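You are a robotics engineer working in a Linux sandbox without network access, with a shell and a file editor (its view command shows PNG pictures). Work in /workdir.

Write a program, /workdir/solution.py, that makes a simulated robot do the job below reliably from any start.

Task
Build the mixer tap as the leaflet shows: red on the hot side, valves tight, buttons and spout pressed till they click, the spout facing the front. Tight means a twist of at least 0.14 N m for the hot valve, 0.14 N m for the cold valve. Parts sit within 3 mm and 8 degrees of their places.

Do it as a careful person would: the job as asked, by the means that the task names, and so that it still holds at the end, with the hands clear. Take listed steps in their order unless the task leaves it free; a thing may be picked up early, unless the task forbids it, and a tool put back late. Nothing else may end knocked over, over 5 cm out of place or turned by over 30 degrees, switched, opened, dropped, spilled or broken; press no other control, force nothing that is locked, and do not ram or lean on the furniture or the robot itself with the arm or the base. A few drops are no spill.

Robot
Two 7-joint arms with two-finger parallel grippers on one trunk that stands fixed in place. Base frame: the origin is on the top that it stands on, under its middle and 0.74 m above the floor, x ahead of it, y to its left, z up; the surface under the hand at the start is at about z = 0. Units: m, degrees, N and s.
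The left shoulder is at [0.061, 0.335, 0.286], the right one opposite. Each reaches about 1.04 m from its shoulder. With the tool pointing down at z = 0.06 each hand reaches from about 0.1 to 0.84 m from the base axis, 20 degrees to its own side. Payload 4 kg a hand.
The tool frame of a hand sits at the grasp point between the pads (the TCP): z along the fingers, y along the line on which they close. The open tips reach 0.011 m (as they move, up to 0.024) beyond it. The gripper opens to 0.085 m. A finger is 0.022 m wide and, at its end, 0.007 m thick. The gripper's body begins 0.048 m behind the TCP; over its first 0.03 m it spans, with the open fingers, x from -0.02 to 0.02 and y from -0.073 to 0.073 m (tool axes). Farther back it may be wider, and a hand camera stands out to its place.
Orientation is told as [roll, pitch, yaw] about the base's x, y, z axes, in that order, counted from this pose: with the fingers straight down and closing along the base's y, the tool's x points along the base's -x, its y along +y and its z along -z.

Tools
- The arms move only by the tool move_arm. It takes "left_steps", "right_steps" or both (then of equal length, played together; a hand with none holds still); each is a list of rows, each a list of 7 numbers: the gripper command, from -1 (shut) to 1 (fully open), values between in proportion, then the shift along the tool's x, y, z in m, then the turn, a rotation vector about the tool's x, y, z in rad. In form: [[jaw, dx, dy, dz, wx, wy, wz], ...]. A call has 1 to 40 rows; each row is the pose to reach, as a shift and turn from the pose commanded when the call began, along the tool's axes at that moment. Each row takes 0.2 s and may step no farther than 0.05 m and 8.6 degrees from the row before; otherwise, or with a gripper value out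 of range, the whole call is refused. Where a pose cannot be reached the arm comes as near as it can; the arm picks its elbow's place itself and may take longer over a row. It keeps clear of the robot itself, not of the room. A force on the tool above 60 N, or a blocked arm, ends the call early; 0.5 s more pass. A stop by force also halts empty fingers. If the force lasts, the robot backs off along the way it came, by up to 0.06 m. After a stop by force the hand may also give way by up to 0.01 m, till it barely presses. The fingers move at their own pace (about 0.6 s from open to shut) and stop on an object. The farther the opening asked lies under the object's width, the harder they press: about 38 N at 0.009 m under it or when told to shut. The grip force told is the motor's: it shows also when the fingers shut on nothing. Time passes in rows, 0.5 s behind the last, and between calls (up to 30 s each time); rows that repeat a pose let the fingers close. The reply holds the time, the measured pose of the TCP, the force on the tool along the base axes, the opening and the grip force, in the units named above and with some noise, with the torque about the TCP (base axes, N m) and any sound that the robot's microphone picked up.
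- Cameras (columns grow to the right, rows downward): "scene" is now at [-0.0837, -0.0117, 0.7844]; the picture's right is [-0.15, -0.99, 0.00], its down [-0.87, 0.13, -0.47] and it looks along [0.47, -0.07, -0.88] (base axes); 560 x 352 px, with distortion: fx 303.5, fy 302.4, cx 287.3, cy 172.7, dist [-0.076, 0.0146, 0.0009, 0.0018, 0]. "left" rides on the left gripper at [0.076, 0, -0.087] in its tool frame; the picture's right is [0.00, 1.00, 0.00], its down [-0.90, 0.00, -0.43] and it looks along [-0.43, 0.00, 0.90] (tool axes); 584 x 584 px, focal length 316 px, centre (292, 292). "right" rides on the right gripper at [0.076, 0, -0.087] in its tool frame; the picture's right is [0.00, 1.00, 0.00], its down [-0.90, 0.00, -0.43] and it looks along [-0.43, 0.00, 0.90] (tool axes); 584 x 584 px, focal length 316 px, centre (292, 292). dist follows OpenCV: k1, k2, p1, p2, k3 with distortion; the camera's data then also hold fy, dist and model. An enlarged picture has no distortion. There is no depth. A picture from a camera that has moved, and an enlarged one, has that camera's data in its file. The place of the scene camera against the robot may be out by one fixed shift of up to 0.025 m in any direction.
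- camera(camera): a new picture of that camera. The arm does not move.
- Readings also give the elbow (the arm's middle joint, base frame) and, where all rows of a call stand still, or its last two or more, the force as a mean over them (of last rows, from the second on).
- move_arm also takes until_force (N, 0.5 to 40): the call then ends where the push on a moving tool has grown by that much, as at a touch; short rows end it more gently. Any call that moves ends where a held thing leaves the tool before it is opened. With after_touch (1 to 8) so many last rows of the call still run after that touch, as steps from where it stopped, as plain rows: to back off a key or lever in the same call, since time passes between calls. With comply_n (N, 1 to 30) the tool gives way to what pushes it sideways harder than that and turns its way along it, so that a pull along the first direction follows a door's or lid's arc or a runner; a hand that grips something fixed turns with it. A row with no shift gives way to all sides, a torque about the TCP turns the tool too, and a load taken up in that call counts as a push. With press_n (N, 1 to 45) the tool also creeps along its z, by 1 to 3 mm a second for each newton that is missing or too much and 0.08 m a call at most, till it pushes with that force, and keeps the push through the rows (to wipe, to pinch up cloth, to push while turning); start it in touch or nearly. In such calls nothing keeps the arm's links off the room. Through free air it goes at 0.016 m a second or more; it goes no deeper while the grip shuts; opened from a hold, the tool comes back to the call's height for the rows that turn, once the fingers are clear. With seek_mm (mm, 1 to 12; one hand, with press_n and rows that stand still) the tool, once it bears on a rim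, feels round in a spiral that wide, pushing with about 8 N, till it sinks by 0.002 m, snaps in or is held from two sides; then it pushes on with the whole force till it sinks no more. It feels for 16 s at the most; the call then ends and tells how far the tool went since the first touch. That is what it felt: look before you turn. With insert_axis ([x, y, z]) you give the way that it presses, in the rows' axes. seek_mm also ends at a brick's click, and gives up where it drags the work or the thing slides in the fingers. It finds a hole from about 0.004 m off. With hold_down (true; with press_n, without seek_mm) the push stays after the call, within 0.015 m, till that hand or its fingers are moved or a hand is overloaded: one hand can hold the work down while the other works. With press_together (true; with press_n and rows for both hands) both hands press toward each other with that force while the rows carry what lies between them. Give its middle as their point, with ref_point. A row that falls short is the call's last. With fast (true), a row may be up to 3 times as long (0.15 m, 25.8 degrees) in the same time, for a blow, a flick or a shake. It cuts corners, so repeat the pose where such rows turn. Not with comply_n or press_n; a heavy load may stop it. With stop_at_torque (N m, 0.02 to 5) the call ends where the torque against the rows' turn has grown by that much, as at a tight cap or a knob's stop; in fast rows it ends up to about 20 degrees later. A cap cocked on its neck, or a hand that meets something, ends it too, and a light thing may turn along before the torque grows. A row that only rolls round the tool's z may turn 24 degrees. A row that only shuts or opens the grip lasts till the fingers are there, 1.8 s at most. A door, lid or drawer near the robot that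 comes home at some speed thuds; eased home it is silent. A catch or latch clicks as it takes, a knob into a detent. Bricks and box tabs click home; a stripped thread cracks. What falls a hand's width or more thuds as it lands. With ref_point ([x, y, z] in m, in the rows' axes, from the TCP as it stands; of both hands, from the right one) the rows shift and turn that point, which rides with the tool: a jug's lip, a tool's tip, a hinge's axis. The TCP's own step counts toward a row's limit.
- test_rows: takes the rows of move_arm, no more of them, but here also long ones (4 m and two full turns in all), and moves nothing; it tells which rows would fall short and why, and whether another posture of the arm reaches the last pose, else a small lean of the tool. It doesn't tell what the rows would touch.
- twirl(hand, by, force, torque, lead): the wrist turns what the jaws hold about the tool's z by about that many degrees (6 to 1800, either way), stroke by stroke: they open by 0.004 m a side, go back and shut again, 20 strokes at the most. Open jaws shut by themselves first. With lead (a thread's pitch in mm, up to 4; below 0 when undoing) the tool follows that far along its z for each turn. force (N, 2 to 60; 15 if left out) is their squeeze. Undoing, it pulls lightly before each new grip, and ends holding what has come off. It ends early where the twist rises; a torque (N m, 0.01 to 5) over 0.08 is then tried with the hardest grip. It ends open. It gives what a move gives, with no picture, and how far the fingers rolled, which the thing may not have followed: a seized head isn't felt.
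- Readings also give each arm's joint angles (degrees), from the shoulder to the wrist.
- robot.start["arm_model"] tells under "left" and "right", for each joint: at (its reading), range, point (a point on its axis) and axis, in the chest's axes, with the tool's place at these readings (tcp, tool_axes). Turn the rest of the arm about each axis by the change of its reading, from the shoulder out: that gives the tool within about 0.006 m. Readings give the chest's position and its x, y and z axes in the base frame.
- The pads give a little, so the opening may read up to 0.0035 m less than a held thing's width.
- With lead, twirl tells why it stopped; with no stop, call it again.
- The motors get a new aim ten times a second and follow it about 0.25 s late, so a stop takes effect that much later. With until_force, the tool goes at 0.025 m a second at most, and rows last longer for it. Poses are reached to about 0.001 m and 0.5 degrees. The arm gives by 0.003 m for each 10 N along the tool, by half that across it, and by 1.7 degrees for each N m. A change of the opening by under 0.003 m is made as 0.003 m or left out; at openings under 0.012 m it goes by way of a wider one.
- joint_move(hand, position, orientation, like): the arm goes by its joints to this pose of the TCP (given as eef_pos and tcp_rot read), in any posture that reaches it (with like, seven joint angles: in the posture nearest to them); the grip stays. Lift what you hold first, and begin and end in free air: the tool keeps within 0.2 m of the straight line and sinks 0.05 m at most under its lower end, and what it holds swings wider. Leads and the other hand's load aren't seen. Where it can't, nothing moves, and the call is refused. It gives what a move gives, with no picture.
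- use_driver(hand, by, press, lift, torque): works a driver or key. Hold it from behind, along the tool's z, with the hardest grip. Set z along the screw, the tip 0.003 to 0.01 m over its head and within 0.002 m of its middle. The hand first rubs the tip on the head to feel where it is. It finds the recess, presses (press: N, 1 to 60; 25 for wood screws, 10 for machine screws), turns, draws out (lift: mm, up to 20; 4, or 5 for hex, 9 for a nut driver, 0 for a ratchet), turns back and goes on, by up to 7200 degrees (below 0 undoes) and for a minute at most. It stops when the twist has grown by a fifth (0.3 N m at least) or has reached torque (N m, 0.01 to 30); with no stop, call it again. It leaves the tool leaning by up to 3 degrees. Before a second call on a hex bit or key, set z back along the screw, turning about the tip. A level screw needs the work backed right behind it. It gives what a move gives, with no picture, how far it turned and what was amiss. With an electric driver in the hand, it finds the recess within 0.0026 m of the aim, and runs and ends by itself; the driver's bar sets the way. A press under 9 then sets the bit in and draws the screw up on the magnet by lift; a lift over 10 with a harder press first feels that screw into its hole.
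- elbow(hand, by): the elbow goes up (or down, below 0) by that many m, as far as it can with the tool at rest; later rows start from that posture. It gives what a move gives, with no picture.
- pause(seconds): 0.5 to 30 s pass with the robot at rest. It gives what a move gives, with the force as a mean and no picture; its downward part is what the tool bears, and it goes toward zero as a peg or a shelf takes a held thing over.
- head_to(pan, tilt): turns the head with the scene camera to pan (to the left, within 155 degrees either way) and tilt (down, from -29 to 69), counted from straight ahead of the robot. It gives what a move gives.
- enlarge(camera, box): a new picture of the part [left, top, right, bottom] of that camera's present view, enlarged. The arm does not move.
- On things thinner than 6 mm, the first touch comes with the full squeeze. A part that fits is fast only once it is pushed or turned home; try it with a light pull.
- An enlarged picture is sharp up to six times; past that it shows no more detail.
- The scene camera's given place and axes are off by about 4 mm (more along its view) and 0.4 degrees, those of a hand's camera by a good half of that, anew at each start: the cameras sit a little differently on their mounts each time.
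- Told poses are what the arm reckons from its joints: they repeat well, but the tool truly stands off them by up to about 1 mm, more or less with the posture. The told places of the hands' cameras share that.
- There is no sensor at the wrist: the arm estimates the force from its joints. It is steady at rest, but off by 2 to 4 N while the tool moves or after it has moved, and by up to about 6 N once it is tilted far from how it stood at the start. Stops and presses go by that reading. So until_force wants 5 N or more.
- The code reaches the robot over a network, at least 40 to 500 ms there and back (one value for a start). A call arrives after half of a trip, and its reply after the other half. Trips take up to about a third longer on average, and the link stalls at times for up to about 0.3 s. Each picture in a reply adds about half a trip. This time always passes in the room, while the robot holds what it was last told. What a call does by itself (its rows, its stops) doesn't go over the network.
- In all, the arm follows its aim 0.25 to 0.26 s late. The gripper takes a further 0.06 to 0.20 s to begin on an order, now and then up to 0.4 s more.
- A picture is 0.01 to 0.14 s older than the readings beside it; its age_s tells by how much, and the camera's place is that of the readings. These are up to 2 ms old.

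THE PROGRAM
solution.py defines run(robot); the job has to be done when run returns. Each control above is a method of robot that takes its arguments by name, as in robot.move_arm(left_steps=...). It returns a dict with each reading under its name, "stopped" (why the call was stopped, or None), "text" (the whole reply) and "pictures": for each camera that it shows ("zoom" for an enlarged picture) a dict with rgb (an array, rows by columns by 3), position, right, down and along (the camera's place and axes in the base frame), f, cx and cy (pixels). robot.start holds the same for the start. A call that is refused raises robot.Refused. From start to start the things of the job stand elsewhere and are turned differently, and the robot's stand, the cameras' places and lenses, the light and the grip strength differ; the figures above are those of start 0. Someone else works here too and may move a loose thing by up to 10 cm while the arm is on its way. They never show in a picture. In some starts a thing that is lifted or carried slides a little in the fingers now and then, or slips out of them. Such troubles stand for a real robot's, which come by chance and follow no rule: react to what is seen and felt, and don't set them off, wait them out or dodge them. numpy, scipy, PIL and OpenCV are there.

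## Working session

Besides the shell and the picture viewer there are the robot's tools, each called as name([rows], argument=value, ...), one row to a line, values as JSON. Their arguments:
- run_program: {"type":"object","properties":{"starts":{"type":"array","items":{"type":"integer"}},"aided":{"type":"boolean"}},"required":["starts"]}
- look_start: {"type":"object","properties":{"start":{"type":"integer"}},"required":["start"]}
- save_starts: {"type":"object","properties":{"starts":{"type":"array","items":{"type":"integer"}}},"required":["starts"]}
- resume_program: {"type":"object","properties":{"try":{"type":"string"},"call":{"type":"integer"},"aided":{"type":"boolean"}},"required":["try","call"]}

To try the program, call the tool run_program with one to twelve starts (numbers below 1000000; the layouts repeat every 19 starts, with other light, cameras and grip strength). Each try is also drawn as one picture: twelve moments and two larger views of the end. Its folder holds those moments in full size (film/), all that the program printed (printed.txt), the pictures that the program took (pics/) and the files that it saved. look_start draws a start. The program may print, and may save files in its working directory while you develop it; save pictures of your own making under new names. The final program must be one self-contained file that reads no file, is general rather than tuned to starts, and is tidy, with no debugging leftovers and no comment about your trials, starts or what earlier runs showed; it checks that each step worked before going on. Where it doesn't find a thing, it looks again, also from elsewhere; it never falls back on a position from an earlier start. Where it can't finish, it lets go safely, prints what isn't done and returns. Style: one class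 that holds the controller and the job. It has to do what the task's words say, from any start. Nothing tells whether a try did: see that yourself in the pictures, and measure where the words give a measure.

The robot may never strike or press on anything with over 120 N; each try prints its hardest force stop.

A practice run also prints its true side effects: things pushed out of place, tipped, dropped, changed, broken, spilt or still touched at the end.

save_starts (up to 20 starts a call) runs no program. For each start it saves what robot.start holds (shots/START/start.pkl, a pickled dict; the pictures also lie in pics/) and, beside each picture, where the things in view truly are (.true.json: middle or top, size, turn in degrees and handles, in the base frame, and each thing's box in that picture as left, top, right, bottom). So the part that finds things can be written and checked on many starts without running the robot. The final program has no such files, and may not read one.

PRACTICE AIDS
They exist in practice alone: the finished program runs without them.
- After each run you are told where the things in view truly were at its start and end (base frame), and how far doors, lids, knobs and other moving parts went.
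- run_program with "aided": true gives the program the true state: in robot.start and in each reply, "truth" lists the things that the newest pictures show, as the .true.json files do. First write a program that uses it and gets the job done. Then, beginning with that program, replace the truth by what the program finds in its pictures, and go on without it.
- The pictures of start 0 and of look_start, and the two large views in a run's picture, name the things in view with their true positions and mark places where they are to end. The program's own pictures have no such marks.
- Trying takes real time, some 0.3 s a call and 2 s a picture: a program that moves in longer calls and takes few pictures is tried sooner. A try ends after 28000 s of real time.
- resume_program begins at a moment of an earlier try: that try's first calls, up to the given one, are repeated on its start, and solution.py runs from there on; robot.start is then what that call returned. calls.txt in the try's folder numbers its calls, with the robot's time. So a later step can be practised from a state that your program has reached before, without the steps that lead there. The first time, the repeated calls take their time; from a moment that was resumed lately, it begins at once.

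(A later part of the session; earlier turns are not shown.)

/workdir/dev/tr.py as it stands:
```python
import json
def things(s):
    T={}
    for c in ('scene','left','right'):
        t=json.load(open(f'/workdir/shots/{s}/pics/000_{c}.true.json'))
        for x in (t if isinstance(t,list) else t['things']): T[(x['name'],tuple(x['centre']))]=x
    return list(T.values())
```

run_program(starts=[3001,3002,3003,3004,3005,3006,3007,3008,3009,3010,3011,3012], aided=false)

```text
start 3001: the program ran to its end; ended at 890 s after 481 calls; force stops 0; side effects: none; picture: runs/027_start3001/film.png
truly, at the start (base frame, m): fibre washer middle [0.24, 0.175, 0.023], turned -90.0 degrees; valve cover middle [0.321, 0.299, 0.036], turned 25.0 degrees; cross handle middle [0.423, 0.314, 0.021], turned 70.0 degrees; fibre washer middle [0.24, -0.195, 0.023], turned -90.0 degrees; valve cover middle [0.237, -0.369, 0.03], turned 23.0 degrees; cross handle middle [0.385, -0.36, 0.016], turned 8.0 degrees; spout ring middle [0.421, -0.141, 0.019], turned 100.0 degrees; hot valve middle [0.315, 0.175, 0.046], turned -90.0 degrees; hot button middle [0.405, 0.25, 0.018], turned -90.0 degrees; cold valve middle [0.315, -0.195, 0.046], turned -90.0 degrees; cold button middle [0.405, -0.27, 0.018], turned -90.0 degrees; spout middle [0.4, 0.037, 0.03], turned 20.0 degrees; tap leaflet middle [0.591, -0.096, 0.133], turned -87.0 degrees; tap parts board middle [0.325, -0.01, 0.014], turned -90.0 degrees; tap body middle [0.265, -0.01, 0.045], turned -90.0 degrees
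truly, at the end (base frame, m): fibre washer middle [0.265, 0.065, 0.068], turned -120.0 degrees; valve cover middle [0.265, 0.066, 0.072], turned -65.0 degrees; cross handle middle [0.265, 0.066, 0.104], turned 1.0 degrees; fibre washer middle [0.265, -0.086, 0.068], turned -75.0 degrees; valve cover middle [0.265, -0.085, 0.072], turned 85.0 degrees; cross handle middle [0.265, -0.085, 0.104], turned 90.0 degrees; spout ring middle [0.266, -0.009, 0.055], turned 145.0 degrees; hot valve middle [0.265, 0.066, 0.088], turned -90.0 degrees; hot button middle [0.265, 0.066, 0.12], turned -105.0 degrees; cold valve middle [0.265, -0.086, 0.088], turned -30.0 degrees; cold button middle [0.265, -0.086, 0.12], turned -30.0 degrees; spout middle [0.222, -0.01, 0.151], turned -90.0 degrees; tap leaflet middle [0.591, -0.096, 0.133], turned -87.0 degrees
hot handle: the fingers did not close on it
hot handle: it is not where it was expected
The tap is built.

start 3002: the program ran to its end; ended at 1517 s after 812 calls; force stops 0; side effects: none; picture: runs/027_start3002/film.png
truly, at the start (base frame, m): fibre washer middle [0.24, 0.175, 0.023], turned -90.0 degrees; valve cover middle [0.336, 0.346, 0.031], turned -148.0 degrees; cross handle middle [0.454, 0.337, 0.016], turned -164.0 degrees; fibre washer middle [0.24, -0.195, 0.023], turned -90.0 degrees; valve cover middle [0.222, -0.347, 0.036], turned 136.0 degrees; cross handle middle [0.309, -0.346, 0.021], turned -36.0 degrees; spout ring middle [0.434, -0.128, 0.019], turned -75.0 degrees; hot valve middle [0.315, 0.175, 0.046], turned -90.0 degrees; hot button middle [0.405, 0.219, 0.018], turned 5.0 degrees; cold valve middle [0.315, -0.195, 0.046], turned -90.0 degrees; cold button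 middle [0.405, -0.27, 0.018], turned -90.0 degrees; spout middle [0.4, 0.037, 0.03], turned 20.0 degrees; tap leaflet middle [0.6, -0.028, 0.133], turned -90.0 degrees; tap parts board middle [0.325, -0.01, 0.014], turned -90.0 degrees; tap body middle [0.265, -0.01, 0.045], turned -90.0 degrees
truly, at the end (base frame, m): fibre washer middle [0.265, 0.066, 0.068], turned -106.0 degrees; valve cover middle [0.264, 0.065, 0.072], turned 93.0 degrees; cross handle middle [0.264, 0.065, 0.104], turned -180.0 degrees; fibre washer middle [0.264, -0.086, 0.068], turned -75.0 degrees; valve cover middle [0.264, -0.086, 0.072], turned -164.0 degrees; cross handle middle [0.265, -0.087, 0.104], turned 0.0 degrees; spout ring middle [0.264, -0.009, 0.055], turned -45.0 degrees; hot valve middle [0.265, 0.066, 0.088], turned -150.0 degrees; hot button middle [0.265, 0.066, 0.12], turned -39.0 degrees; cold valve middle [0.264, -0.086, 0.088], turned -29.0 degrees; cold button middle [0.264, -0.086, 0.12], turned -89.0 degrees; spout middle [0.362, 0.106, 0.032], turned -10.0 degrees
hot handle: it is not where it was expected
hot handle: it is not where it was expected
cold button: the fingers did not close on it
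cold button: it is not where it was expected
spout: it slipped out of the fingers
spout: there is no way to grasp it
spout: there is no way to grasp it
spout: there is no way to grasp it
spout: there is no way to grasp it
spout: there is no way to grasp it
spout: there is no way to grasp it
spout: there is no way to grasp it
spout: there is no way to grasp it
spout: there is no way to grasp it
spout: there is no way to grasp it
spout: there is no way to grasp it
spout: there is no way to grasp it
spout: there is no way to grasp it
Not done: spout.

start 3003: the program ran to its end; ended at 910 s after 421 calls; force stops 0; side effects: none; picture: runs/027_start3003/film.png
truly, at the start (base frame, m): fibre washer middle [0.24, 0.175, 0.023], turned -90.0 degrees; valve cover middle [0.469, 0.357, 0.023], turned 137.0 degrees; cross handle middle [0.301, 0.279, 0.021], turned 164.0 degrees; fibre washer middle [0.24, -0.195, 0.023], turned -90.0 degrees; valve cover middle [0.167, -0.276, 0.024], turned 105.0 degrees; cross handle middle [0.263, -0.31, 0.021], turned -106.0 degrees; spout ring middle [0.38, -0.115, 0.019], turned 22.0 degrees; hot valve middle [0.315, 0.175, 0.046], turned -90.0 degrees; hot button middle [0.405, 0.25, 0.018], turned -90.0 degrees; cold valve middle [0.315, -0.195, 0.046], turned -90.0 degrees; cold button middle [0.388, -0.282, 0.018], turned -65.0 degrees; spout middle [0.4, 0.037, 0.03], turned 20.0 degrees; tap leaflet middle [0.596, -0.077, 0.133], turned -91.0 degrees; tap parts board middle [0.325, -0.01, 0.014], turned -90.0 degrees; tap body middle [0.265, -0.01, 0.045], turned -90.0 degrees
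truly, at the end (base frame, m): valve cover middle [0.265, 0.066, 0.072], turned 59.0 degrees; cross handle middle [0.264, 0.065, 0.104], turned -180.0 degrees; valve cover middle [0.264, -0.086, 0.072], turned 165.0 degrees; cross handle middle [0.264, -0.086, 0.104], turned 0.0 degrees; spout ring middle [0.265, -0.011, 0.055], turned 52.0 degrees; hot button middle [0.264, 0.066, 0.12], turned -150.0 degrees; cold button middle [0.265, -0.086, 0.12], turned -34.0 degrees; spout middle [0.221, -0.01, 0.151], turned -89.0 degrees; tap leaflet middle [0.596, -0.077, 0.133], turned -91.0 degrees
The tap is built.

start 3004: the program ran to its end; ended at 902 s after 426 calls; force stops 0; side effects: none; picture: runs/027_start3004/film.png
truly, at the start (base frame, m): fibre washer middle [0.29, 0.275, 0.023], turned -90.0 degrees; valve cover middle [0.308, 0.405, 0.036], turned -7.0 degrees; cross handle middle [0.439, 0.444, 0.011], turned 112.0 degrees; fibre washer middle [0.29, -0.095, 0.023], turned -90.0 degrees; valve cover middle [0.275, -0.214, 0.036], turned -114.0 degrees; cross handle middle [0.48, -0.264, 0.014], turned 160.0 degrees; spout ring middle [0.485, -0.063, 0.019], turned 168.0 degrees; hot valve middle [0.365, 0.275, 0.046], turned -90.0 degrees; hot button middle [0.455, 0.35, 0.018], turned -90.0 degrees; cold valve middle [0.365, -0.095, 0.046], turned -90.0 degrees; cold button middle [0.436, -0.175, 0.018], turned 8.0 degrees; spout middle [0.45, 0.137, 0.03], turned 20.0 degrees; tap leaflet middle [0.634, 0.027, 0.133], turned -92.0 degrees; tap parts board middle [0.375, 0.09, 0.014], turned -90.0 degrees; tap body middle [0.315, 0.09, 0.045], turned -90.0 degrees
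truly, at the end (base frame, m): valve cover middle [0.316, 0.166, 0.072], turned -96.0 degrees; cross handle middle [0.315, 0.166, 0.104], turned 90.0 degrees; valve cover middle [0.316, 0.014, 0.072], turned -144.0 degrees; cross handle middle [0.316, 0.015, 0.104], turned -90.0 degrees; spout ring middle [0.316, 0.09, 0.055], turned -178.0 degrees; hot valve middle [0.315, 0.166, 0.088], turned -149.0 degrees; hot button middle [0.315, 0.166, 0.12], turned -135.0 degrees; cold button middle [0.315, 0.014, 0.12], turned 38.0 degrees; spout middle [0.272, 0.09, 0.151], turned -90.0 degrees; tap body middle [0.315, 0.09, 0.045], turned -90.0 degrees; tap parts board middle [0.375, 0.09, 0.014], turned -90.0 degrees
spout: the fingers met something
The tap is built.

start 3005: the program ran to its end; ended at 824 s after 437 calls; force stops 0; side effects: none; picture: runs/027_start3005/film.png
truly, at the start (base frame, m): fibre washer middle [0.29, 0.275, 0.023], turned -90.0 degrees; valve cover middle [0.295, 0.365, 0.036], turned -90.0 degrees; cross handle middle [0.436, 0.421, 0.021], turned 170.0 degrees; fibre washer middle [0.29, -0.095, 0.023], turned -90.0 degrees; valve cover middle [0.228, -0.22, 0.03], turned 55.0 degrees; cross handle middle [0.326, -0.221, 0.021], turned 49.0 degrees; spout ring middle [0.478, -0.025, 0.019], turned -32.0 degrees; hot valve middle [0.365, 0.275, 0.046], turned -90.0 degrees; hot button middle [0.443, 0.323, 0.018], turned -90.0 degrees; cold valve middle [0.365, -0.095, 0.046], turned -90.0 degrees; cold button middle [0.442, -0.133, 0.018], turned 39.0 degrees; spout middle [0.45, 0.137, 0.03], turned 20.0 degrees; tap body middle [0.315, 0.09, 0.045], turned -90.0 degrees; tap leaflet middle [0.628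, 0.094, 0.133], turned -91.0 degrees; tap parts board middle [0.375, 0.09, 0.014], turned -90.0 degrees
truly, at the end (base frame, m): fibre washer middle [0.315, 0.166, 0.068], turned -90.0 degrees; valve cover middle [0.316, 0.167, 0.072], turned -90.0 degrees; cross handle middle [0.316, 0.166, 0.104], turned 90.0 degrees; fibre washer middle [0.314, 0.014, 0.068], turned -90.0 degrees; valve cover middle [0.315, 0.014, 0.072], turned -8.0 degrees; cross handle middle [0.315, 0.014, 0.104], turned 90.0 degrees; spout ring middle [0.315, 0.091, 0.055], turned -36.0 degrees; hot valve middle [0.315, 0.166, 0.088], turned -150.0 degrees; hot button middle [0.315, 0.166, 0.12], turned -89.0 degrees; cold valve middle [0.315, 0.014, 0.088], turned -89.0 degrees; cold button middle [0.315, 0.014, 0.12], turned 70.0 degrees; spout middle [0.272, 0.09, 0.151], turned -90.0 degrees; tap body middle [0.315, 0.09, 0.045], turned -90.0 degrees; tap parts board middle [0.375, 0.09, 0.014], turned -90.0 degrees
spout: it slipped out of the fingers
The tap is built.

start 3006: the program ran to its end; ended at 840 s after 412 calls; force stops 0; side effects: none; picture: runs/027_start3006/film.png
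truly, at the start (base frame, m): fibre washer middle [0.24, 0.175, 0.023], turned -90.0 degrees; valve cover middle [0.405, 0.346, 0.031], turned 74.0 degrees; cross handle middle [0.317, 0.318, 0.021], turned -89.0 degrees; fibre washer middle [0.24, -0.195, 0.023], turned -90.0 degrees; valve cover middle [0.191, -0.369, 0.029], turned 40.0 degrees; cross handle middle [0.325, -0.321, 0.021], turned 150.0 degrees; spout ring middle [0.391, -0.153, 0.019], turned -135.0 degrees; hot valve middle [0.315, 0.175, 0.046], turned -90.0 degrees; hot button middle [0.419, 0.232, 0.018], turned 174.0 degrees; cold valve middle [0.315, -0.195, 0.046], turned -90.0 degrees; cold button middle [0.403, -0.281, 0.018], turned -90.0 degrees; spout middle [0.4, 0.037, 0.03], turned 20.0 degrees; tap leaflet middle [0.596, 0.046, 0.133], turned -91.0 degrees; tap parts board middle [0.325, -0.01, 0.014], turned -90.0 degrees; tap body middle [0.265, -0.01, 0.045], turned -90.0 degrees
truly, at the end (base frame, m): valve cover middle [0.266, 0.065, 0.072], turned -74.0 degrees; cross handle middle [0.266, 0.065, 0.104], turned -180.0 degrees; valve cover middle [0.266, -0.086, 0.072], turned 130.0 degrees; cross handle middle [0.265, -0.086, 0.104], turned -180.0 degrees; spout ring middle [0.266, -0.01, 0.055], turned -105.0 degrees; hot valve middle [0.266, 0.066, 0.088], turned -90.0 degrees; hot button middle [0.266, 0.066, 0.12], turned 144.0 degrees; cold button middle [0.265, -0.086, 0.12], turned -15.0 degrees; spout middle [0.222, -0.011, 0.151], turned -88.0 degrees
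The tap is built.

start 3007: the program ran to its end; ended at 838 s after 394 calls; force stops 0; side effects: none; picture: runs/027_start3007/film.png
truly, at the start (base frame, m): fibre washer middle [0.29, 0.225, 0.023], turned -90.0 degrees; valve cover middle [0.295, 0.315, 0.036], turned -90.0 degrees; cross handle middle [0.361, 0.373, 0.021], turned 4.0 degrees; fibre washer middle [0.29, -0.145, 0.023], turned -90.0 degrees; valve cover middle [0.286, -0.271, 0.036], turned 150.0 degrees; cross handle middle [0.399, -0.224, 0.021], turned -80.0 degrees; spout ring middle [0.412, -0.087, 0.019], turned -81.0 degrees; hot valve middle [0.365, 0.225, 0.046], turned -90.0 degrees; hot button middle [0.455, 0.3, 0.018], turned -90.0 degrees; cold valve middle [0.365, -0.145, 0.046], turned -90.0 degrees; cold button middle [0.455, -0.22, 0.018], turned -90.0 degrees; spout middle [0.45, 0.087, 0.03], turned 20.0 degrees; tap body middle [0.315, 0.04, 0.045], turned -90.0 degrees; tap parts board middle [0.375, 0.04, 0.014], turned -90.0 degrees; tap leaflet middle [0.641, 0.032, 0.133], turned -87.0 degrees
truly, at the end (base frame, m): fibre washer middle [0.315, 0.116, 0.068], turned -90.0 degrees; valve cover middle [0.315, 0.116, 0.072], turned -90.0 degrees; cross handle middle [0.314, 0.116, 0.104], turned -90.0 degrees; fibre washer middle [0.315, -0.035, 0.068], turned -90.0 degrees; valve cover middle [0.316, -0.036, 0.072], turned 134.0 degrees; cross handle middle [0.316, -0.036, 0.104], turned -90.0 degrees; spout ring middle [0.315, 0.04, 0.055], turned -66.0 degrees; hot valve middle [0.315, 0.116, 0.088], turned -150.0 degrees; hot button middle [0.315, 0.116, 0.12], turned -105.0 degrees; cold valve middle [0.315, -0.036, 0.088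], turned -90.0 degrees; cold button middle [0.315, -0.036, 0.12], turned -60.0 degrees; spout middle [0.272, 0.04, 0.151], turned -90.0 degrees
The tap is built.

start 3008: the program ran to its end; ended at 869 s after 397 calls; force stops 0; side effects: none; picture: runs/027_start3008/film.png
truly, at the start (base frame, m): fibre washer middle [0.29, 0.225, 0.023], turned -90.0 degrees; valve cover middle [0.295, 0.315, 0.036], turned -90.0 degrees; cross handle middle [0.375, 0.315, 0.021], turned -110.0 degrees; fibre washer middle [0.29, -0.145, 0.023], turned -90.0 degrees; valve cover middle [0.251, -0.322, 0.029], turned 96.0 degrees; cross handle middle [0.4, -0.28, 0.021], turned 137.0 degrees; spout ring middle [0.477, -0.058, 0.019], turned 142.0 degrees; hot valve middle [0.365, 0.225, 0.046], turned -90.0 degrees; hot button middle [0.463, 0.266, 0.018], turned -35.0 degrees; cold valve middle [0.365, -0.145, 0.046], turned -90.0 degrees; cold button middle [0.446, -0.199, 0.018], turned -146.0 degrees; spout middle [0.45, 0.087, 0.03], turned 20.0 degrees; tap body middle [0.315, 0.04, 0.045], turned -90.0 degrees; tap leaflet middle [0.628, 0.036, 0.133], turned -91.0 degrees; tap parts board middle [0.375, 0.04, 0.014], turned -90.0 degrees
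truly, at the end (base frame, m): fibre washer middle [0.315, 0.117, 0.068], turned -90.0 degrees; valve cover middle [0.316, 0.116, 0.072], turned -90.0 degrees; cross handle middle [0.315, 0.116, 0.104], turned -179.0 degrees; valve cover middle [0.315, -0.036, 0.072], turned 140.0 degrees; cross handle middle [0.315, -0.035, 0.104], turned -180.0 degrees; spout ring middle [0.315, 0.041, 0.055], turned 157.0 degrees; hot valve middle [0.315, 0.116, 0.088], turned -150.0 degrees; hot button middle [0.315, 0.116, 0.12], turned -65.0 degrees; cold button middle [0.315, -0.036, 0.12], turned -117.0 degrees; spout middle [0.272, 0.04, 0.151], turned -90.0 degrees
The tap is built.

start 3009: the program ran to its end; ended at 847 s after 425 calls; force stops 0; side effects: none; picture: runs/027_start3009/film.png
truly, at the start (base frame, m): fibre washer middle [0.29, 0.275, 0.023], turned -90.0 degrees; valve cover middle [0.295, 0.365, 0.036], turned -90.0 degrees; cross handle middle [0.372, 0.384, 0.021], turned -56.0 degrees; fibre washer middle [0.29, -0.095, 0.023], turned -90.0 degrees; valve cover middle [0.219, -0.224, 0.033], turned 42.0 degrees; cross handle middle [0.363, -0.218, 0.021], turned 171.0 degrees; spout ring middle [0.435, -0.087, 0.019], turned 178.0 degrees; hot valve middle [0.365, 0.275, 0.046], turned -90.0 degrees; hot button middle [0.469, 0.31, 0.018], turned 39.0 degrees; cold valve middle [0.365, -0.095, 0.046], turned -90.0 degrees; cold button middle [0.46, -0.141, 0.018], turned 90.0 degrees; spout middle [0.45, 0.137, 0.03], turned 20.0 degrees; tap leaflet middle [0.63, 0.16, 0.133], turned -92.0 degrees; tap body middle [0.315, 0.09, 0.045], turned -90.0 degrees; tap parts board middle [0.375, 0.09, 0.014], turned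 -90.0 degrees
truly, at the end (base frame, m): fibre washer middle [0.315, 0.167, 0.068], turned -90.0 degrees; valve cover middle [0.316, 0.166, 0.072], turned -90.0 degrees; cross handle middle [0.315, 0.166, 0.104], turned -90.0 degrees; fibre washer middle [0.314, 0.015, 0.068], turned -89.0 degrees; valve cover middle [0.315, 0.015, 0.072], turned -41.0 degrees; cross handle middle [0.314, 0.015, 0.104], turned -180.0 degrees; spout ring middle [0.316, 0.091, 0.055], turned -149.0 degrees; hot valve middle [0.315, 0.166, 0.088], turned -152.0 degrees; hot button middle [0.315, 0.166, 0.12], turned 9.0 degrees; cold valve middle [0.315, 0.014, 0.088], turned -89.0 degrees; cold button middle [0.315, 0.014, 0.12], turned 120.0 degrees; spout middle [0.272, 0.091, 0.151], turned -91.0 degrees; tap leaflet middle [0.63, 0.16, 0.133], turned -92.0 degrees; tap body middle [0.315, 0.09, 0.045], turned -90.0 degrees; tap parts board middle [0.375, 0.09, 0.014], turned -90.0 degrees
cold valve: it slipped out of the fingers
The tap is built.

start 3010: the program ran to its end; ended at 887 s after 453 calls; force stops 0; side effects: none; picture: runs/027_start3010/film.png
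truly, at the start (base frame, m): fibre washer middle [0.29, 0.275, 0.023], turned -90.0 degrees; valve cover middle [0.362, 0.367, 0.036], turned -51.0 degrees; cross handle middle [0.472, 0.426, 0.021], turned -80.0 degrees; fibre washer middle [0.29, -0.095, 0.023], turned -90.0 degrees; valve cover middle [0.298, -0.17, 0.036], turned -177.0 degrees; cross handle middle [0.471, -0.242, 0.021], turned 64.0 degrees; spout ring middle [0.468, -0.025, 0.019], turned 83.0 degrees; hot valve middle [0.365, 0.275, 0.046], turned -90.0 degrees; hot button middle [0.453, 0.328, 0.018], turned -98.0 degrees; cold valve middle [0.365, -0.095, 0.046], turned -90.0 degrees; cold button middle [0.463, -0.143, 0.018], turned 33.0 degrees; spout middle [0.45, 0.137, 0.03], turned 20.0 degrees; tap leaflet middle [0.631, 0.117, 0.133], turned -91.0 degrees; tap body middle [0.315, 0.09, 0.045], turned -90.0 degrees; tap parts board middle [0.375, 0.09, 0.014], turned -90.0 degrees
truly, at the end (base frame, m): fibre washer middle [0.314, 0.166, 0.068], turned -90.0 degrees; valve cover middle [0.315, 0.166, 0.072], turned -111.0 degrees; cross handle middle [0.315, 0.165, 0.104], turned -90.0 degrees; valve cover middle [0.315, 0.013, 0.072], turned 169.0 degrees; cross handle middle [0.314, 0.014, 0.104], turned 90.0 degrees; spout ring middle [0.315, 0.09, 0.055], turned 113.0 degrees; hot valve middle [0.315, 0.166, 0.088], turned -152.0 degrees; hot button middle [0.315, 0.166, 0.12], turned -98.0 degrees; cold button middle [0.315, 0.014, 0.12], turned 57.0 degrees; spout middle [0.272, 0.09, 0.151], turned -90.0 degrees; tap body middle [0.315, 0.09, 0.045], turned -90.0 degrees; tap leaflet middle [0.631, 0.117, 0.133], turned -91.0 degrees; tap parts board middle [0.375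, 0.09, 0.014], turned -90.0 degrees
cold button: the fingers did not close on it
cold button: it is not where it was expected
The tap is built.

start 3011: the program ran to its end; ended at 800 s after 415 calls; force stops 0; side effects: none; picture: runs/027_start3011/film.png
truly, at the start (base frame, m): fibre washer middle [0.29, 0.125, 0.023], turned -90.0 degrees; valve cover middle [0.295, 0.215, 0.036], turned -90.0 degrees; cross handle middle [0.392, 0.242, 0.021], turned 82.0 degrees; fibre washer middle [0.29, -0.245, 0.023], turned -90.0 degrees; valve cover middle [0.298, -0.382, 0.036], turned -7.0 degrees; cross handle middle [0.408, -0.394, 0.021], turned -33.0 degrees; spout ring middle [0.502, -0.221, 0.019], turned -13.0 degrees; hot valve middle [0.365, 0.125, 0.046], turned -90.0 degrees; hot button middle [0.46, 0.193, 0.018], turned 125.0 degrees; cold valve middle [0.365, -0.245, 0.046], turned -90.0 degrees; cold button middle [0.474, -0.297, 0.018], turned -72.0 degrees; spout middle [0.45, -0.013, 0.03], turned 20.0 degrees; tap leaflet middle [0.64, -0.06, 0.133], turned -90.0 degrees; tap body middle [0.315, -0.06, 0.045], turned -90.0 degrees; tap parts board middle [0.375, -0.06, 0.014], turned -90.0 degrees
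truly, at the end (base frame, m): fibre washer middle [0.315, 0.016, 0.068], turned -75.0 degrees; valve cover middle [0.315, 0.016, 0.072], turned -120.0 degrees; cross handle middle [0.315, 0.016, 0.104], turned 90.0 degrees; fibre washer middle [0.314, -0.136, 0.068], turned -60.0 degrees; valve cover middle [0.315, -0.136, 0.072], turned 23.0 degrees; cross handle middle [0.314, -0.136, 0.104], turned 0.0 degrees; spout ring middle [0.315, -0.059, 0.055], turned 16.0 degrees; hot valve middle [0.315, 0.016, 0.088], turned -90.0 degrees; hot button middle [0.315, 0.016, 0.12], turned 92.0 degrees; cold valve middle [0.315, -0.136, 0.088], turned -90.0 degrees; cold button middle [0.315, -0.136, 0.12], turned -57.0 degrees; spout middle [0.272, -0.06, 0.151], turned -89.0 degrees
The tap is built.

start 3012: the program ran to its end; ended at 1012 s after 525 calls; force stops 0; side effects: none; picture: runs/027_start3012/film.png
truly, at the start (base frame, m): fibre washer middle [0.24, 0.175, 0.023], turned -90.0 degrees; valve cover middle [0.413, 0.373, 0.023], turned -177.0 degrees; cross handle middle [0.257, 0.344, 0.014], turned 156.0 degrees; fibre washer middle [0.24, -0.195, 0.023], turned -90.0 degrees; valve cover middle [0.17, -0.245, 0.029], turned -7.0 degrees; cross handle middle [0.44, -0.333, 0.021], turned 92.0 degrees; spout ring middle [0.355, -0.123, 0.019], turned 94.0 degrees; hot valve middle [0.315, 0.175, 0.046], turned -90.0 degrees; hot button middle [0.405, 0.217, 0.018], turned 145.0 degrees; cold valve middle [0.315, -0.195, 0.046], turned -90.0 degrees; cold button middle [0.397, -0.272, 0.018], turned 11.0 degrees; spout middle [0.4, 0.037, 0.03], turned 20.0 degrees; tap body middle [0.265, -0.01, 0.045], turned -90.0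 degrees; tap parts board middle [0.325, -0.01, 0.014], turned -90.0 degrees; tap leaflet middle [0.59, -0.049, 0.133], turned -91.0 degrees
truly, at the end (base frame, m): fibre washer middle [0.264, 0.066, 0.068], turned -104.0 degrees; valve cover middle [0.264, 0.066, 0.072], turned -41.0 degrees; cross handle middle [0.264, 0.066, 0.104], turned 0.0 degrees; fibre washer middle [0.265, -0.086, 0.068], turned -90.0 degrees; valve cover middle [0.265, -0.085, 0.072], turned -74.0 degrees; cross handle middle [0.264, -0.086, 0.104], turned 92.0 degrees; spout ring middle [0.265, -0.009, 0.055], turned 109.0 degrees; hot valve middle [0.265, 0.066, 0.088], turned -154.0 degrees; hot button middle [0.265, 0.066, 0.12], turned 116.0 degrees; cold valve middle [0.265, -0.086, 0.088], turned -29.0 degrees; cold button middle [0.265, -0.086, 0.12], turned 27.0 degrees; spout middle [0.222, -0.01, 0.151], turned -90.0 degrees
hot valve: it slipped out of the fingers
cold cover: it slipped out of the fingers
spout: the fingers met something
The tap is built.
```

```bash
cd /workdir && md5sum solution.py dev/final_a.py && ls runs/027_start3002 runs/027_start3002/film && wc -l runs/027_start3002/calls.txt && sed -n '470,600p' runs/027_start3002/calls.txt | cut -c1-150 | awk '!/enlarge/' | head -70; ls runs/027_start3002/pics | grep png | tail -12
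```

```text
057c2dbc32ab8a3a22f53e1982170953  solution.py
057c2dbc32ab8a3a22f53e1982170953  dev/final_a.py
runs/027_start3002:
calls.txt
film
film.png
pics
printed.txt
solution.py

runs/027_start3002/film:
00_0s.png
01_40s.png
02_82s.png
03_122s.png
04_174s.png
05_318s.png
06_509s.png
07_698s.png
08_962s.png
09_1126s.png
10_1313s.png
11_1517s.png
812 runs/027_start3002/calls.txt
470 1011.5 s move_arm
471 1013.3 s move_arm
473 1015.2 s joint_move
474 1018.9 s joint_move
475 1021.6 s joint_move
476 1022.8 s pause
478 1027.2 s joint_move
479 1030.0 s joint_move
480 1031.2 s pause
482 1034.3 s move_arm
483 1038.6 s joint_move
485 1041.2 s move_arm
487 1047.3 s move_arm
488 1048.9 s move_arm
489 1050.3 s move_arm
490 1052.4 s move_arm
491 1054.2 s move_arm
492 1055.8 s move_arm
496 1060.4 s joint_move
497 1061.5 s move_arm
498 1063.7 s move_arm
499 1066.9 s joint_move
513 1079.3 s joint_move
514 1080.5 s pause
516 1084.2 s joint_move
517 1085.4 s pause
519 1088.4 s move_arm
520 1090.4 s joint_move
521 1096.2 s move_arm
522 1100.2 s move_arm
523 1101.6 s move_arm
524 1104.6 s joint_move
538 1114.5 s joint_move
539 1115.7 s pause
541 1119.6 s joint_move
542 1120.9 s pause
544 1125.6 s joint_move
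545 1130.9 s move_arm
546 1134.5 s move_arm
547 1135.8 s move_arm
548 1139.3 s joint_move
562 1148.9 s joint_move
563 1150.1 s pause
565 1154.0 s joint_move
566 1155.3 s pause
568 1160.7 s joint_move
569 1166.0 s move_arm
570 1169.6 s move_arm
571 1170.9 s move_arm
572 1174.1 s joint_move
586 1183.8 s joint_move
587 1185.0 s pause
589 1189.1 s joint_move
590 1190.3 s pause
592 1195.5 s joint_move
593 1200.8 s move_arm
594 1204.4 s move_arm
595 1205.7 s move_arm
596 1208.9 s joint_move
846_zoom.png
847_zoom.png
848_zoom.png
849_zoom.png
850_zoom.png
851_zoom.png
852_zoom.png
853_zoom.png
854_zoom.png
855_zoom.png
858_zoom.png
861_zoom.png
```

View /workdir/runs/027_start3002/film.png

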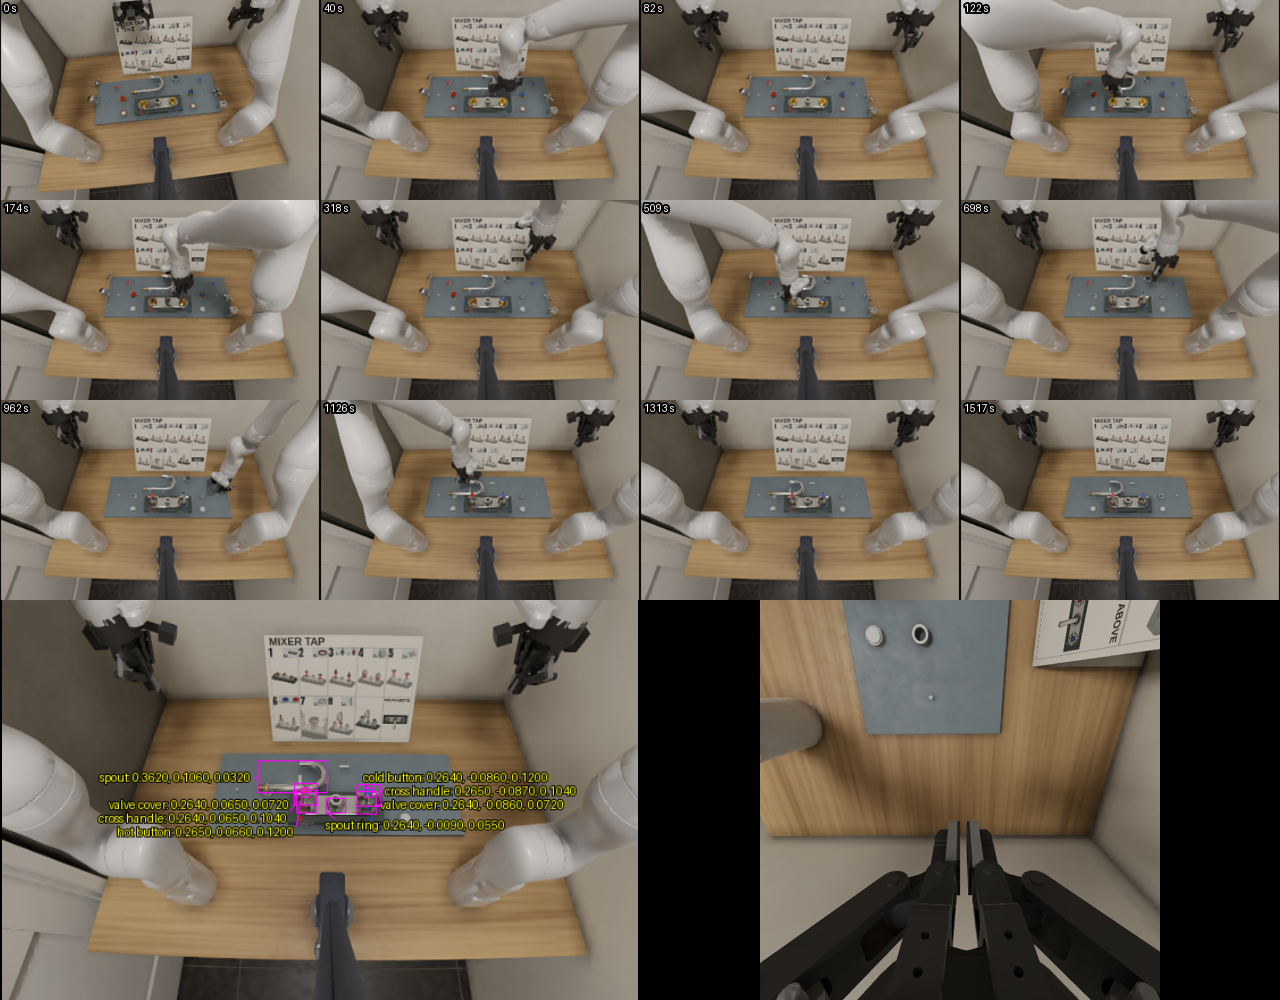

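```bash
cd /workdir && ls runs/027_start3002/pics | grep zoom.png | sort -n | tr '\n' ' ' | sed 's/_zoom.png//g' | cut -c1-3000 | tail -c 1100; cat mont.py; cat runs/027_start3002/pics/861_zoom.json | head -30; sed -n 20,60p dev/o.py
```

```text
08 311 314 315 316 317 318 319 320 321 322 323 324 325 326 329 334 338 342 346 351 355 359 363 368 372 375 378 385 388 389 392 398 402 409 411 412 415 422 426 428 438 441 444 446 447 448 449 450 451 452 453 454 455 457 458 459 462 466 470 474 476 484 486 487 490 496 499 506 508 509 512 519 524 528 531 533 540 541 542 548 549 550 551 552 553 554 555 556 557 558 559 560 563 566 573 574 575 576 577 578 579 580 581 582 583 584 585 588 591 598 599 600 601 602 603 604 605 606 607 608 609 610 613 616 622 623 624 625 626 627 628 629 630 631 632 633 634 638 641 647 648 649 650 651 652 653 654 655 656 657 658 659 662 665 671 672 673 674 675 676 677 678 679 680 682 683 684 687 690 696 697 698 699 700 701 702 703 704 705 706 707 708 711 714 720 721 722 723 724 725 726 727 729 730 731 732 733 736 739 745 746 747 748 749 750 751 752 753 754 755 756 757 760 763 769 770 771 772 773 774 775 776 777 778 779 780 781 785 788 794 795 796 797 798 799 800 801 802 803 804 805 806 809 812 818 819 820 821 822 823 824 825 826 827 828 829 830 834 837 843 844 845 846 847 848 849 850 851 852 853 854 855 858 861 
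import sys
from PIL import Image, ImageDraw
def mont(files,out,cols,scale=1.0,labels=None):
    ims=[Image.open(f).convert('RGB') if isinstance(f,str) else Image.fromarray(f) for f in files]
    w=int(max(i.width for i in ims)*scale);h=int(max(i.height for i in ims)*scale)
    rows=(len(ims)+cols-1)//cols
    M=Image.new('RGB',(w*cols,h*rows))
    for k,i in enumerate(ims):
        i=i.resize((int(i.width*scale),int(i.height*scale)),Image.LANCZOS)
        d=ImageDraw.Draw(i)
        t=labels[k] if labels else (files[k][-28:] if isinstance(files[k],str) else str(k))
        d.rectangle((0,0,6*len(t)+4,12),fill=(0,0,0))
        d.text((2,0),t,fill=(255,255,0))
        M.paste(i,((k%cols)*w,(k//cols)*h))
    M.save(out)
if __name__=='__main__':
    mont(sys.argv[4:],sys.argv[1],int(sys.argv[2]),float(sys.argv[3]))
{"position": [0.5282, 0.1233, 0.2922], "right": [-0.7491, -0.4325, 0.5019], "down": [-0.2633, 0.8894, 0.3736], "along": [-0.608, 0.1478, -0.78], "f": 650.9, "cx": 294.1, "cy": 442.1, "age_s": 0.042}    def builder(s,k=0):
        class R: start=pickle.load(open(f'/workdir/shots/{s.start%19}/start.pkl','rb'))
        b=TapBuilder(R); e=s.searches()[k]; b.bench,b.leaflet=e[2],(e[3] if np.ndim(e[3]) else shift(0.225,e[3]))
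        b.parts=[Record(kind=KIND[n],pose=p,step=1,tint=None) for n,p in e[4]]; return b
def draw(view,shape,pose,img=None,col=(0,255,0),s=1):
    img=(cv2.resize(view.rgb[...,:3],None,fx=s,fy=s,interpolation=cv2.INTER_CUBIC) if s!=1 else view.rgb[...,:3].copy()) if img is None else img
    L=outline(shape,view,inv(view.camera)@pose)
    for (u,v),w in zip(L.pixel*s,L.weight): cv2.circle(img,(int(u*16-8),int(v*16-8)),12,col,-1,cv2.LINE_AA,4)
    return img
def save(img,n): cv2.imwrite('/workdir/v/'+n+'.png',img[:,:,::-1])
def ps(p): return f'{(1000*p[:3,3]).round(1)} t{tilt_of(p):.1f} h{heading_of(p):.0f}'
def oldview(n,opening=None):
    d=json.load(open(n+'.json')); c=np.eye(4); c[:3]=np.c_[d['right'],d['down'],d['along'],d['position']]
    return make_view(cv2.imread(n+'.png')[:,:,::-1].copy(),d['f'],(d['cx'],d['cy']),c,opening)

def state(run,call):
    class U(pickle.Unpickler):
        def persistent_load(s,p): return KIND.get(p) or globals().get(p)
    class R: start=pickle.load(open(f'/workdir/shots/{int(run.split("start")[-1])%19}/start.pkl','rb'))
    b=TapBuilder(R); b.__dict__.update(U(open(f'/workdir/runs/{run}/state{call}.pkl','rb')).load()); b.leaflet=b.leaflet if np.ndim(b.leaflet) else shift(0.225,b.leaflet); return b
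```

```bash
cd /workdir && P=runs/027_start3002/pics; python3 mont.py v/a.png 3 0.72 $P/531_zoom.png $P/533_zoom.png $P/540_zoom.png $P/563_zoom.png $P/566_zoom.png $P/588_zoom.png $P/591_zoom.png $P/858_zoom.png $P/861_zoom.png
```

```text
(no output)
```

View /workdir/v/a.png

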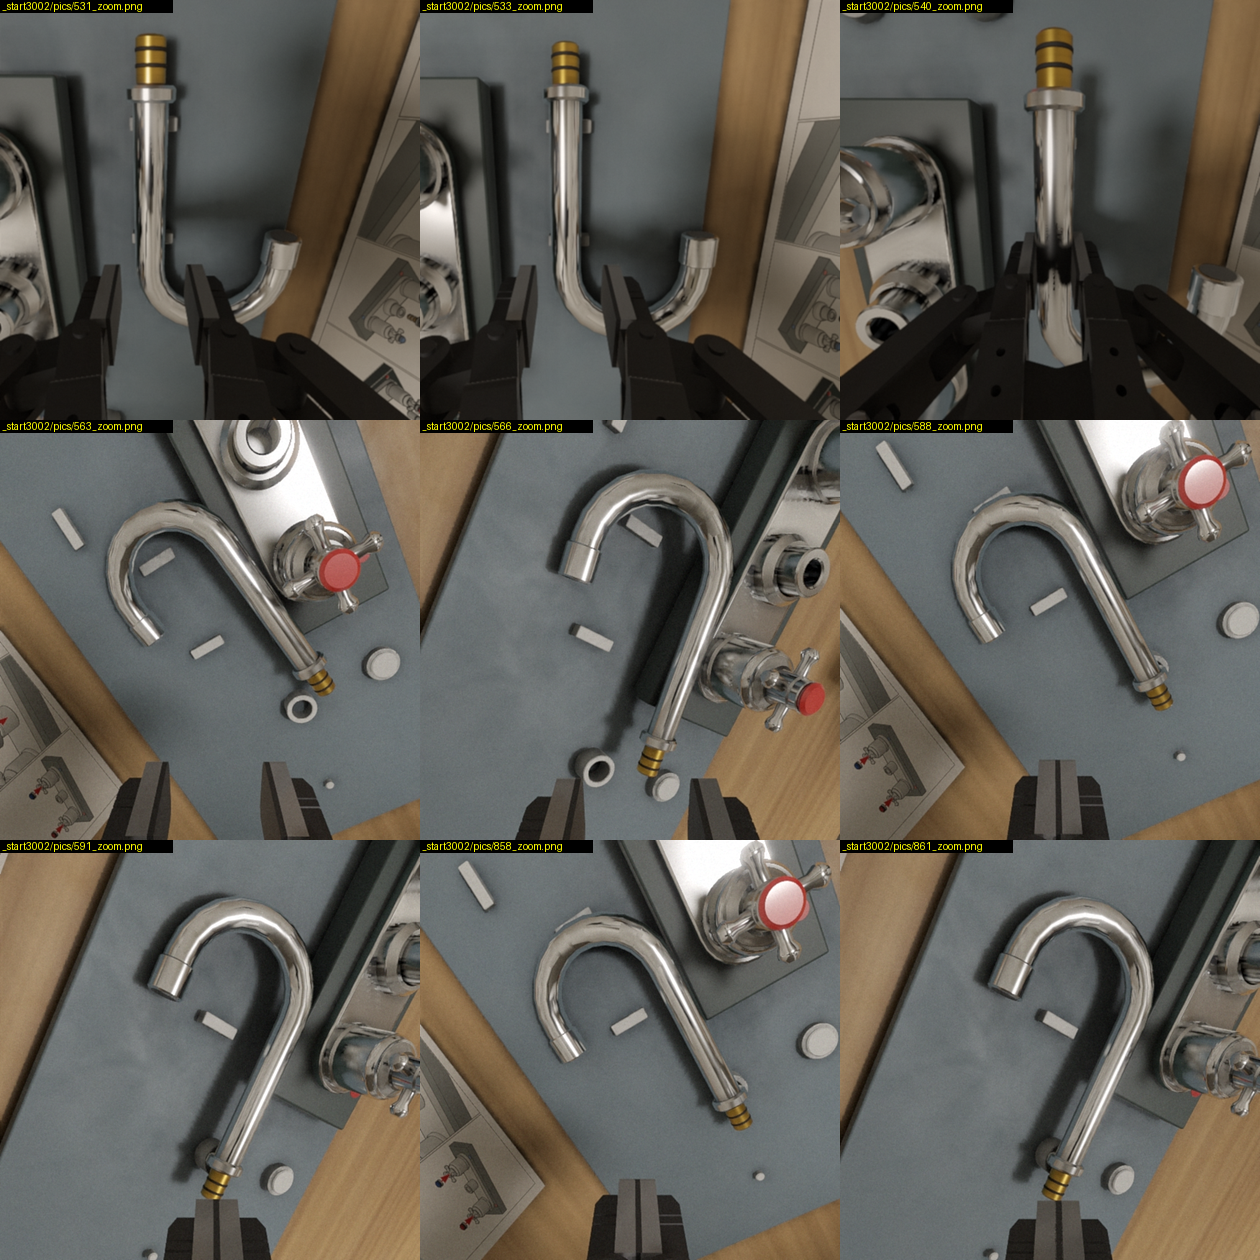

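```bash
cd /workdir && cat dev/cov.py; echo ----; cat dev/t_plan.py; echo ----; cat dev/t_drop.py; sed -n 228,249p src/p5.py; grep -l "set_down" runs/*/log.txt | xargs grep -A1 -B3 "set_down" | grep -i spout | head
```

```text
exec(open('/workdir/dev/o.py').read())
import collections
def stepstate(run,call):
    class U(pickle.Unpickler):
        def persistent_load(s,p): return KIND.get(p) or globals().get(p)
    class R: start=pickle.load(open(f'/workdir/shots/{int(run.split("start")[-1])%19}/start.pkl','rb'))
    b=TapBuilder(R); b.__dict__.update(U(open(f'/workdir/runs/{run}/step{call}.pkl','rb')).load()); b.leaflet=b.leaflet if np.ndim(b.leaflet) else shift(0.225,b.leaflet); return b
TILTS={'washer':[0,90],'valve':[72,90,108],'cover':[0,90,180],'handle':[0,180],'button':[0,90,180],'ring':[0,180],'spout':[90]}
def cases(name,n,seed):
    rng=np.random.default_rng(seed); S=[]
    for s in (2,3,10,13,14,15):
        for f in glob.glob(f'/workdir/runs/020_start{s}/step*.pkl'):
            b=stepstate(f'020_start{s}',int(f.split('step')[-1][:-4])); st=[x for x in b.steps if not x.done][0]
            if st.kind.name==name and not st.part and any(p.kind is st.kind and not p.step for p in b.parts): S.append((f'020_start{s}',int(f.split('step')[-1][:-4])))
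    S.sort()
    while n:
        b=stepstate(*S[rng.integers(len(S))]); st=[x for x in b.steps if not x.done][0]; b.lost_track=False; st.tries=1
        for h in HANDS: b.readings[h+'_joint angles']=b.rest_joints[h]
        p=b.part_for(st); k=p.kind; a=middle_of(k,p.pose); z=(b.bench@st.place)[:3,3]
        at=a+(z-a)*rng.uniform(0,0.8)+rng.normal(0,0.04,3); t=rng.choice(TILTS[name])
        P=shift(at[0],at[1],0.1)@turn('z',rng.uniform(0,360))@turn('y',t)@turn('z',rng.choice(k.spins) if name=='spout' else rng.uniform(0,360))@shift(*-k.shape.middle)
        h=moved(P,k.shape.hull); fl=b.floor(h)
        if np.ptp(fl)>0 or fl.max()>0.013: continue
        P=shift(z=fl.max()-h[:,2].min())@P
        if b.clearance('left',moved(P,k.shape.hull)+[0,0,0.0005],0,p)<0: continue
        p.pose=P; p.views={'left':[]}; n-=1
        yield b,st,p,t
if __name__=='__main__':
  for name in sys.argv[2:]:
    C=collections.Counter(); T=[]
    for b,st,p,t in cases(name,int(sys.argv[1]),1):
        t0=time.time(); plan=b.plan_for(p,st.goals,p.kind.grips); T.append(time.time()-t0)
        r='none' if not plan else 'direct' if plan.goals is st.goals else f'via{tilt_of(plan.goals[0]):.0f}'
        C[int(t),r]+=1
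        if not plan: print('   ',name,t,(1000*moved(inv(b.bench),middle_of(p.kind,p.pose))[0]).round())
    print(name,sorted(C.items()),'time mean %.1f max %.1f'%(np.mean(T),max(T)),flush=True)
----
PLAN = {4: [('hot washer', .5, .13, 40), ('cold cover', .5, .15, 50), ('hot button', .5, .14, 70)],
        5: [('cold valve', .4, .15, 20), ('hot handle', .5, .15, 80), ('ring', .5, .15, 85)],
        6: [('cold washer', .85, .14, 10), ('hot cover', .8, .17, 20), ('spout', .1, .14, 0)],
        7: [('hot valve', .7, .16, 10), ('cold handle', .8, .17, 30), ('cold button', .8, .16, 10)],
        17: [('hot washer', .2, .1, 80), ('cold button', .3, .1, 90), ('ring', .7, .16, 20)],
        18: [('cold valve', .2, .12, 60), ('cold handle', .2, .1, 90), ('hot button', .6, .15, 20)]}
----

# ---- deliberate drops, for practice only: PLAN[start] = [(step title, fraction of the way, height, tilt), ...]
import glob
def which_start(robot):
    for s in range(19):
        d = pickle.load(open(f'/workdir/shots/{s}/start.pkl', 'rb'))
        if np.allclose(d['left_eef_pos'], robot.start['left_eef_pos'], atol=2e-3) and np.allclose(d['right_eef_pos'], robot.start['right_eef_pos'], atol=2e-3): return s
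_insert = Dev.insert
def insert(self, step):
    if not hasattr(self, 'drops'): self.drops = {d[0]: d[1:] for d in PLAN.get(which_start(self.robot), [])}
    if step.title not in self.drops: return _insert(self, step)
    share, height, tilt = self.drops.pop(step.title)
    part = self.held.part; now = self.tool() @ self.held.in_hand; mid = middle_of(part.kind, now)
    at = mid + share * ((self.bench @ step.place)[:3, 3] - mid); at[2] = height
    tools = np.array([shift(*at) @ turn('z', a) @ turn('y', t) @ turn('z', b) @ shift(*-mid) @ self.tool() for a in range(0, 360, 45) for b in range(0, 360, 45) for t in (tilt, 0.7 * tilt)])
    self.reach(tools, np.tile([0, 100], 64))
    print(f'DROP {step.title} at {_mm(middle_of(part.kind, self.tool() @ self.held.in_hand) - self.bench[:3, 3])} tilt {tilt_of(self.tool() @ self.held.in_hand):.0f}')
    part.pose = self.tool() @ self.held.in_hand
    self.slipped, self.held, self.lost_track = part, None, True
    self.set_jaws(min(self.opening() + 0.02, FULLY_OPEN))
    raise RuntimeError('it was dropped on purpose')
Dev.insert = insert
            return None
        spun = pose @ turn('z', np.arange(0, 360, part.kind.period))
        near, best = self.hand_near(pose[:3, 3]), None
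        options = [(grip.cost + 60 * (hand != near) + 40 * GAPS.index(gap), grip, hand, gap)
                   for grip, hand, gap in product(holds, HANDS, GAPS)]
        for cost, grip, hand, gap in sorted(options, key=lambda option: option[0]):
            if best and (hurried or cost + 20 > best.cost):
                break
            grasps, opening = spun @ grip.tool, grip.width + gap
            stations = [(grasps @ shift(z=-part.kind.stand_off), opening), (shift(z=0.05) @ grasps, grip.width),
                        (grasps @ shift(z=-0.015), opening), (grasps, opening), (grasps, grip.width)]
            index, joints, strain = self.workable(hand, stations, part)
            if not len(index):
                continue
            _, _, ends, end_strain = self.ways_to_put(hand, part, goals, inv(grip.tool), grip.width, GAPS[-1])
            if not len(ends):
                continue
            strain = strain + (0.3 * abs(joints[:, None] - ends).max(2) + end_strain).min(1)
            cost += (strain + 0.4 * abs(joints - self.joints(hand)).max(1)).min()
            if not best or cost < best.cost:
                best = Record(cost=cost, hand=hand, grip=grip, opening=opening, goals=goals,
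                              grasps=grasps[index], joints=joints, strain=strain)
runs/018_start0/log.txt-[ 971.5 c372 cpu138] grasped spout left lean 65 cost 122.5 opening 0.0196 tool [356.5  42.1  46.2] t25.4 h90
runs/018_start0/log.txt-[1043.4 c400 cpu161] grasped spout left lean 65 cost 147.5 opening 0.0196 tool [473.2 409.5  29.1] t27.8 h90
runs/018_start0/log.txt-spout: it slipped out of the fingers
runs/018_start0/log.txt-[1055.1 c408 cpu162] == spout
runs/018_start0/log.txt-[1100.8 c432 cpu180] grasped spout left lean 65 cost 147.5 opening 0.0196 tool [455.6 456.1  28.9] t27.6 h101
runs/018_start0/log.txt-[1173.3 c459 cpu200] grasped spout left lean -40 cost 110.0 opening 0.0196 tool [474.  401.6  23.9] t51.5 h-91
runs/018_start0/log.txt-[1253.2 c488 cpu234] grasped spout left lean -90 cost 135.0 opening 0.0192 tool [474.7 418.9  24.9] t0.1 h-90
runs/018_start0/log.txt-[1325.2 c519 cpu258] grasped spout left lean 50 cost 125.0 opening 0.0196 tool [471.9 405.2  26.6] t41.5 h89
runs/018_start0/log.txt-[1398.3 c546 cpu279] grasped spout left lean -40 cost 110.0 opening 0.0196 tool [471.7 400.1  24. ] t52.3 h-90
runs/018_start0/log.txt-[1469.0 c577 cpu303] grasped spout left lean -90 cost 160.0 opening 0.0196 tool [474.4 418.8  27.1] t0.8 h-91xargs: grep: terminated by signal 13
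```

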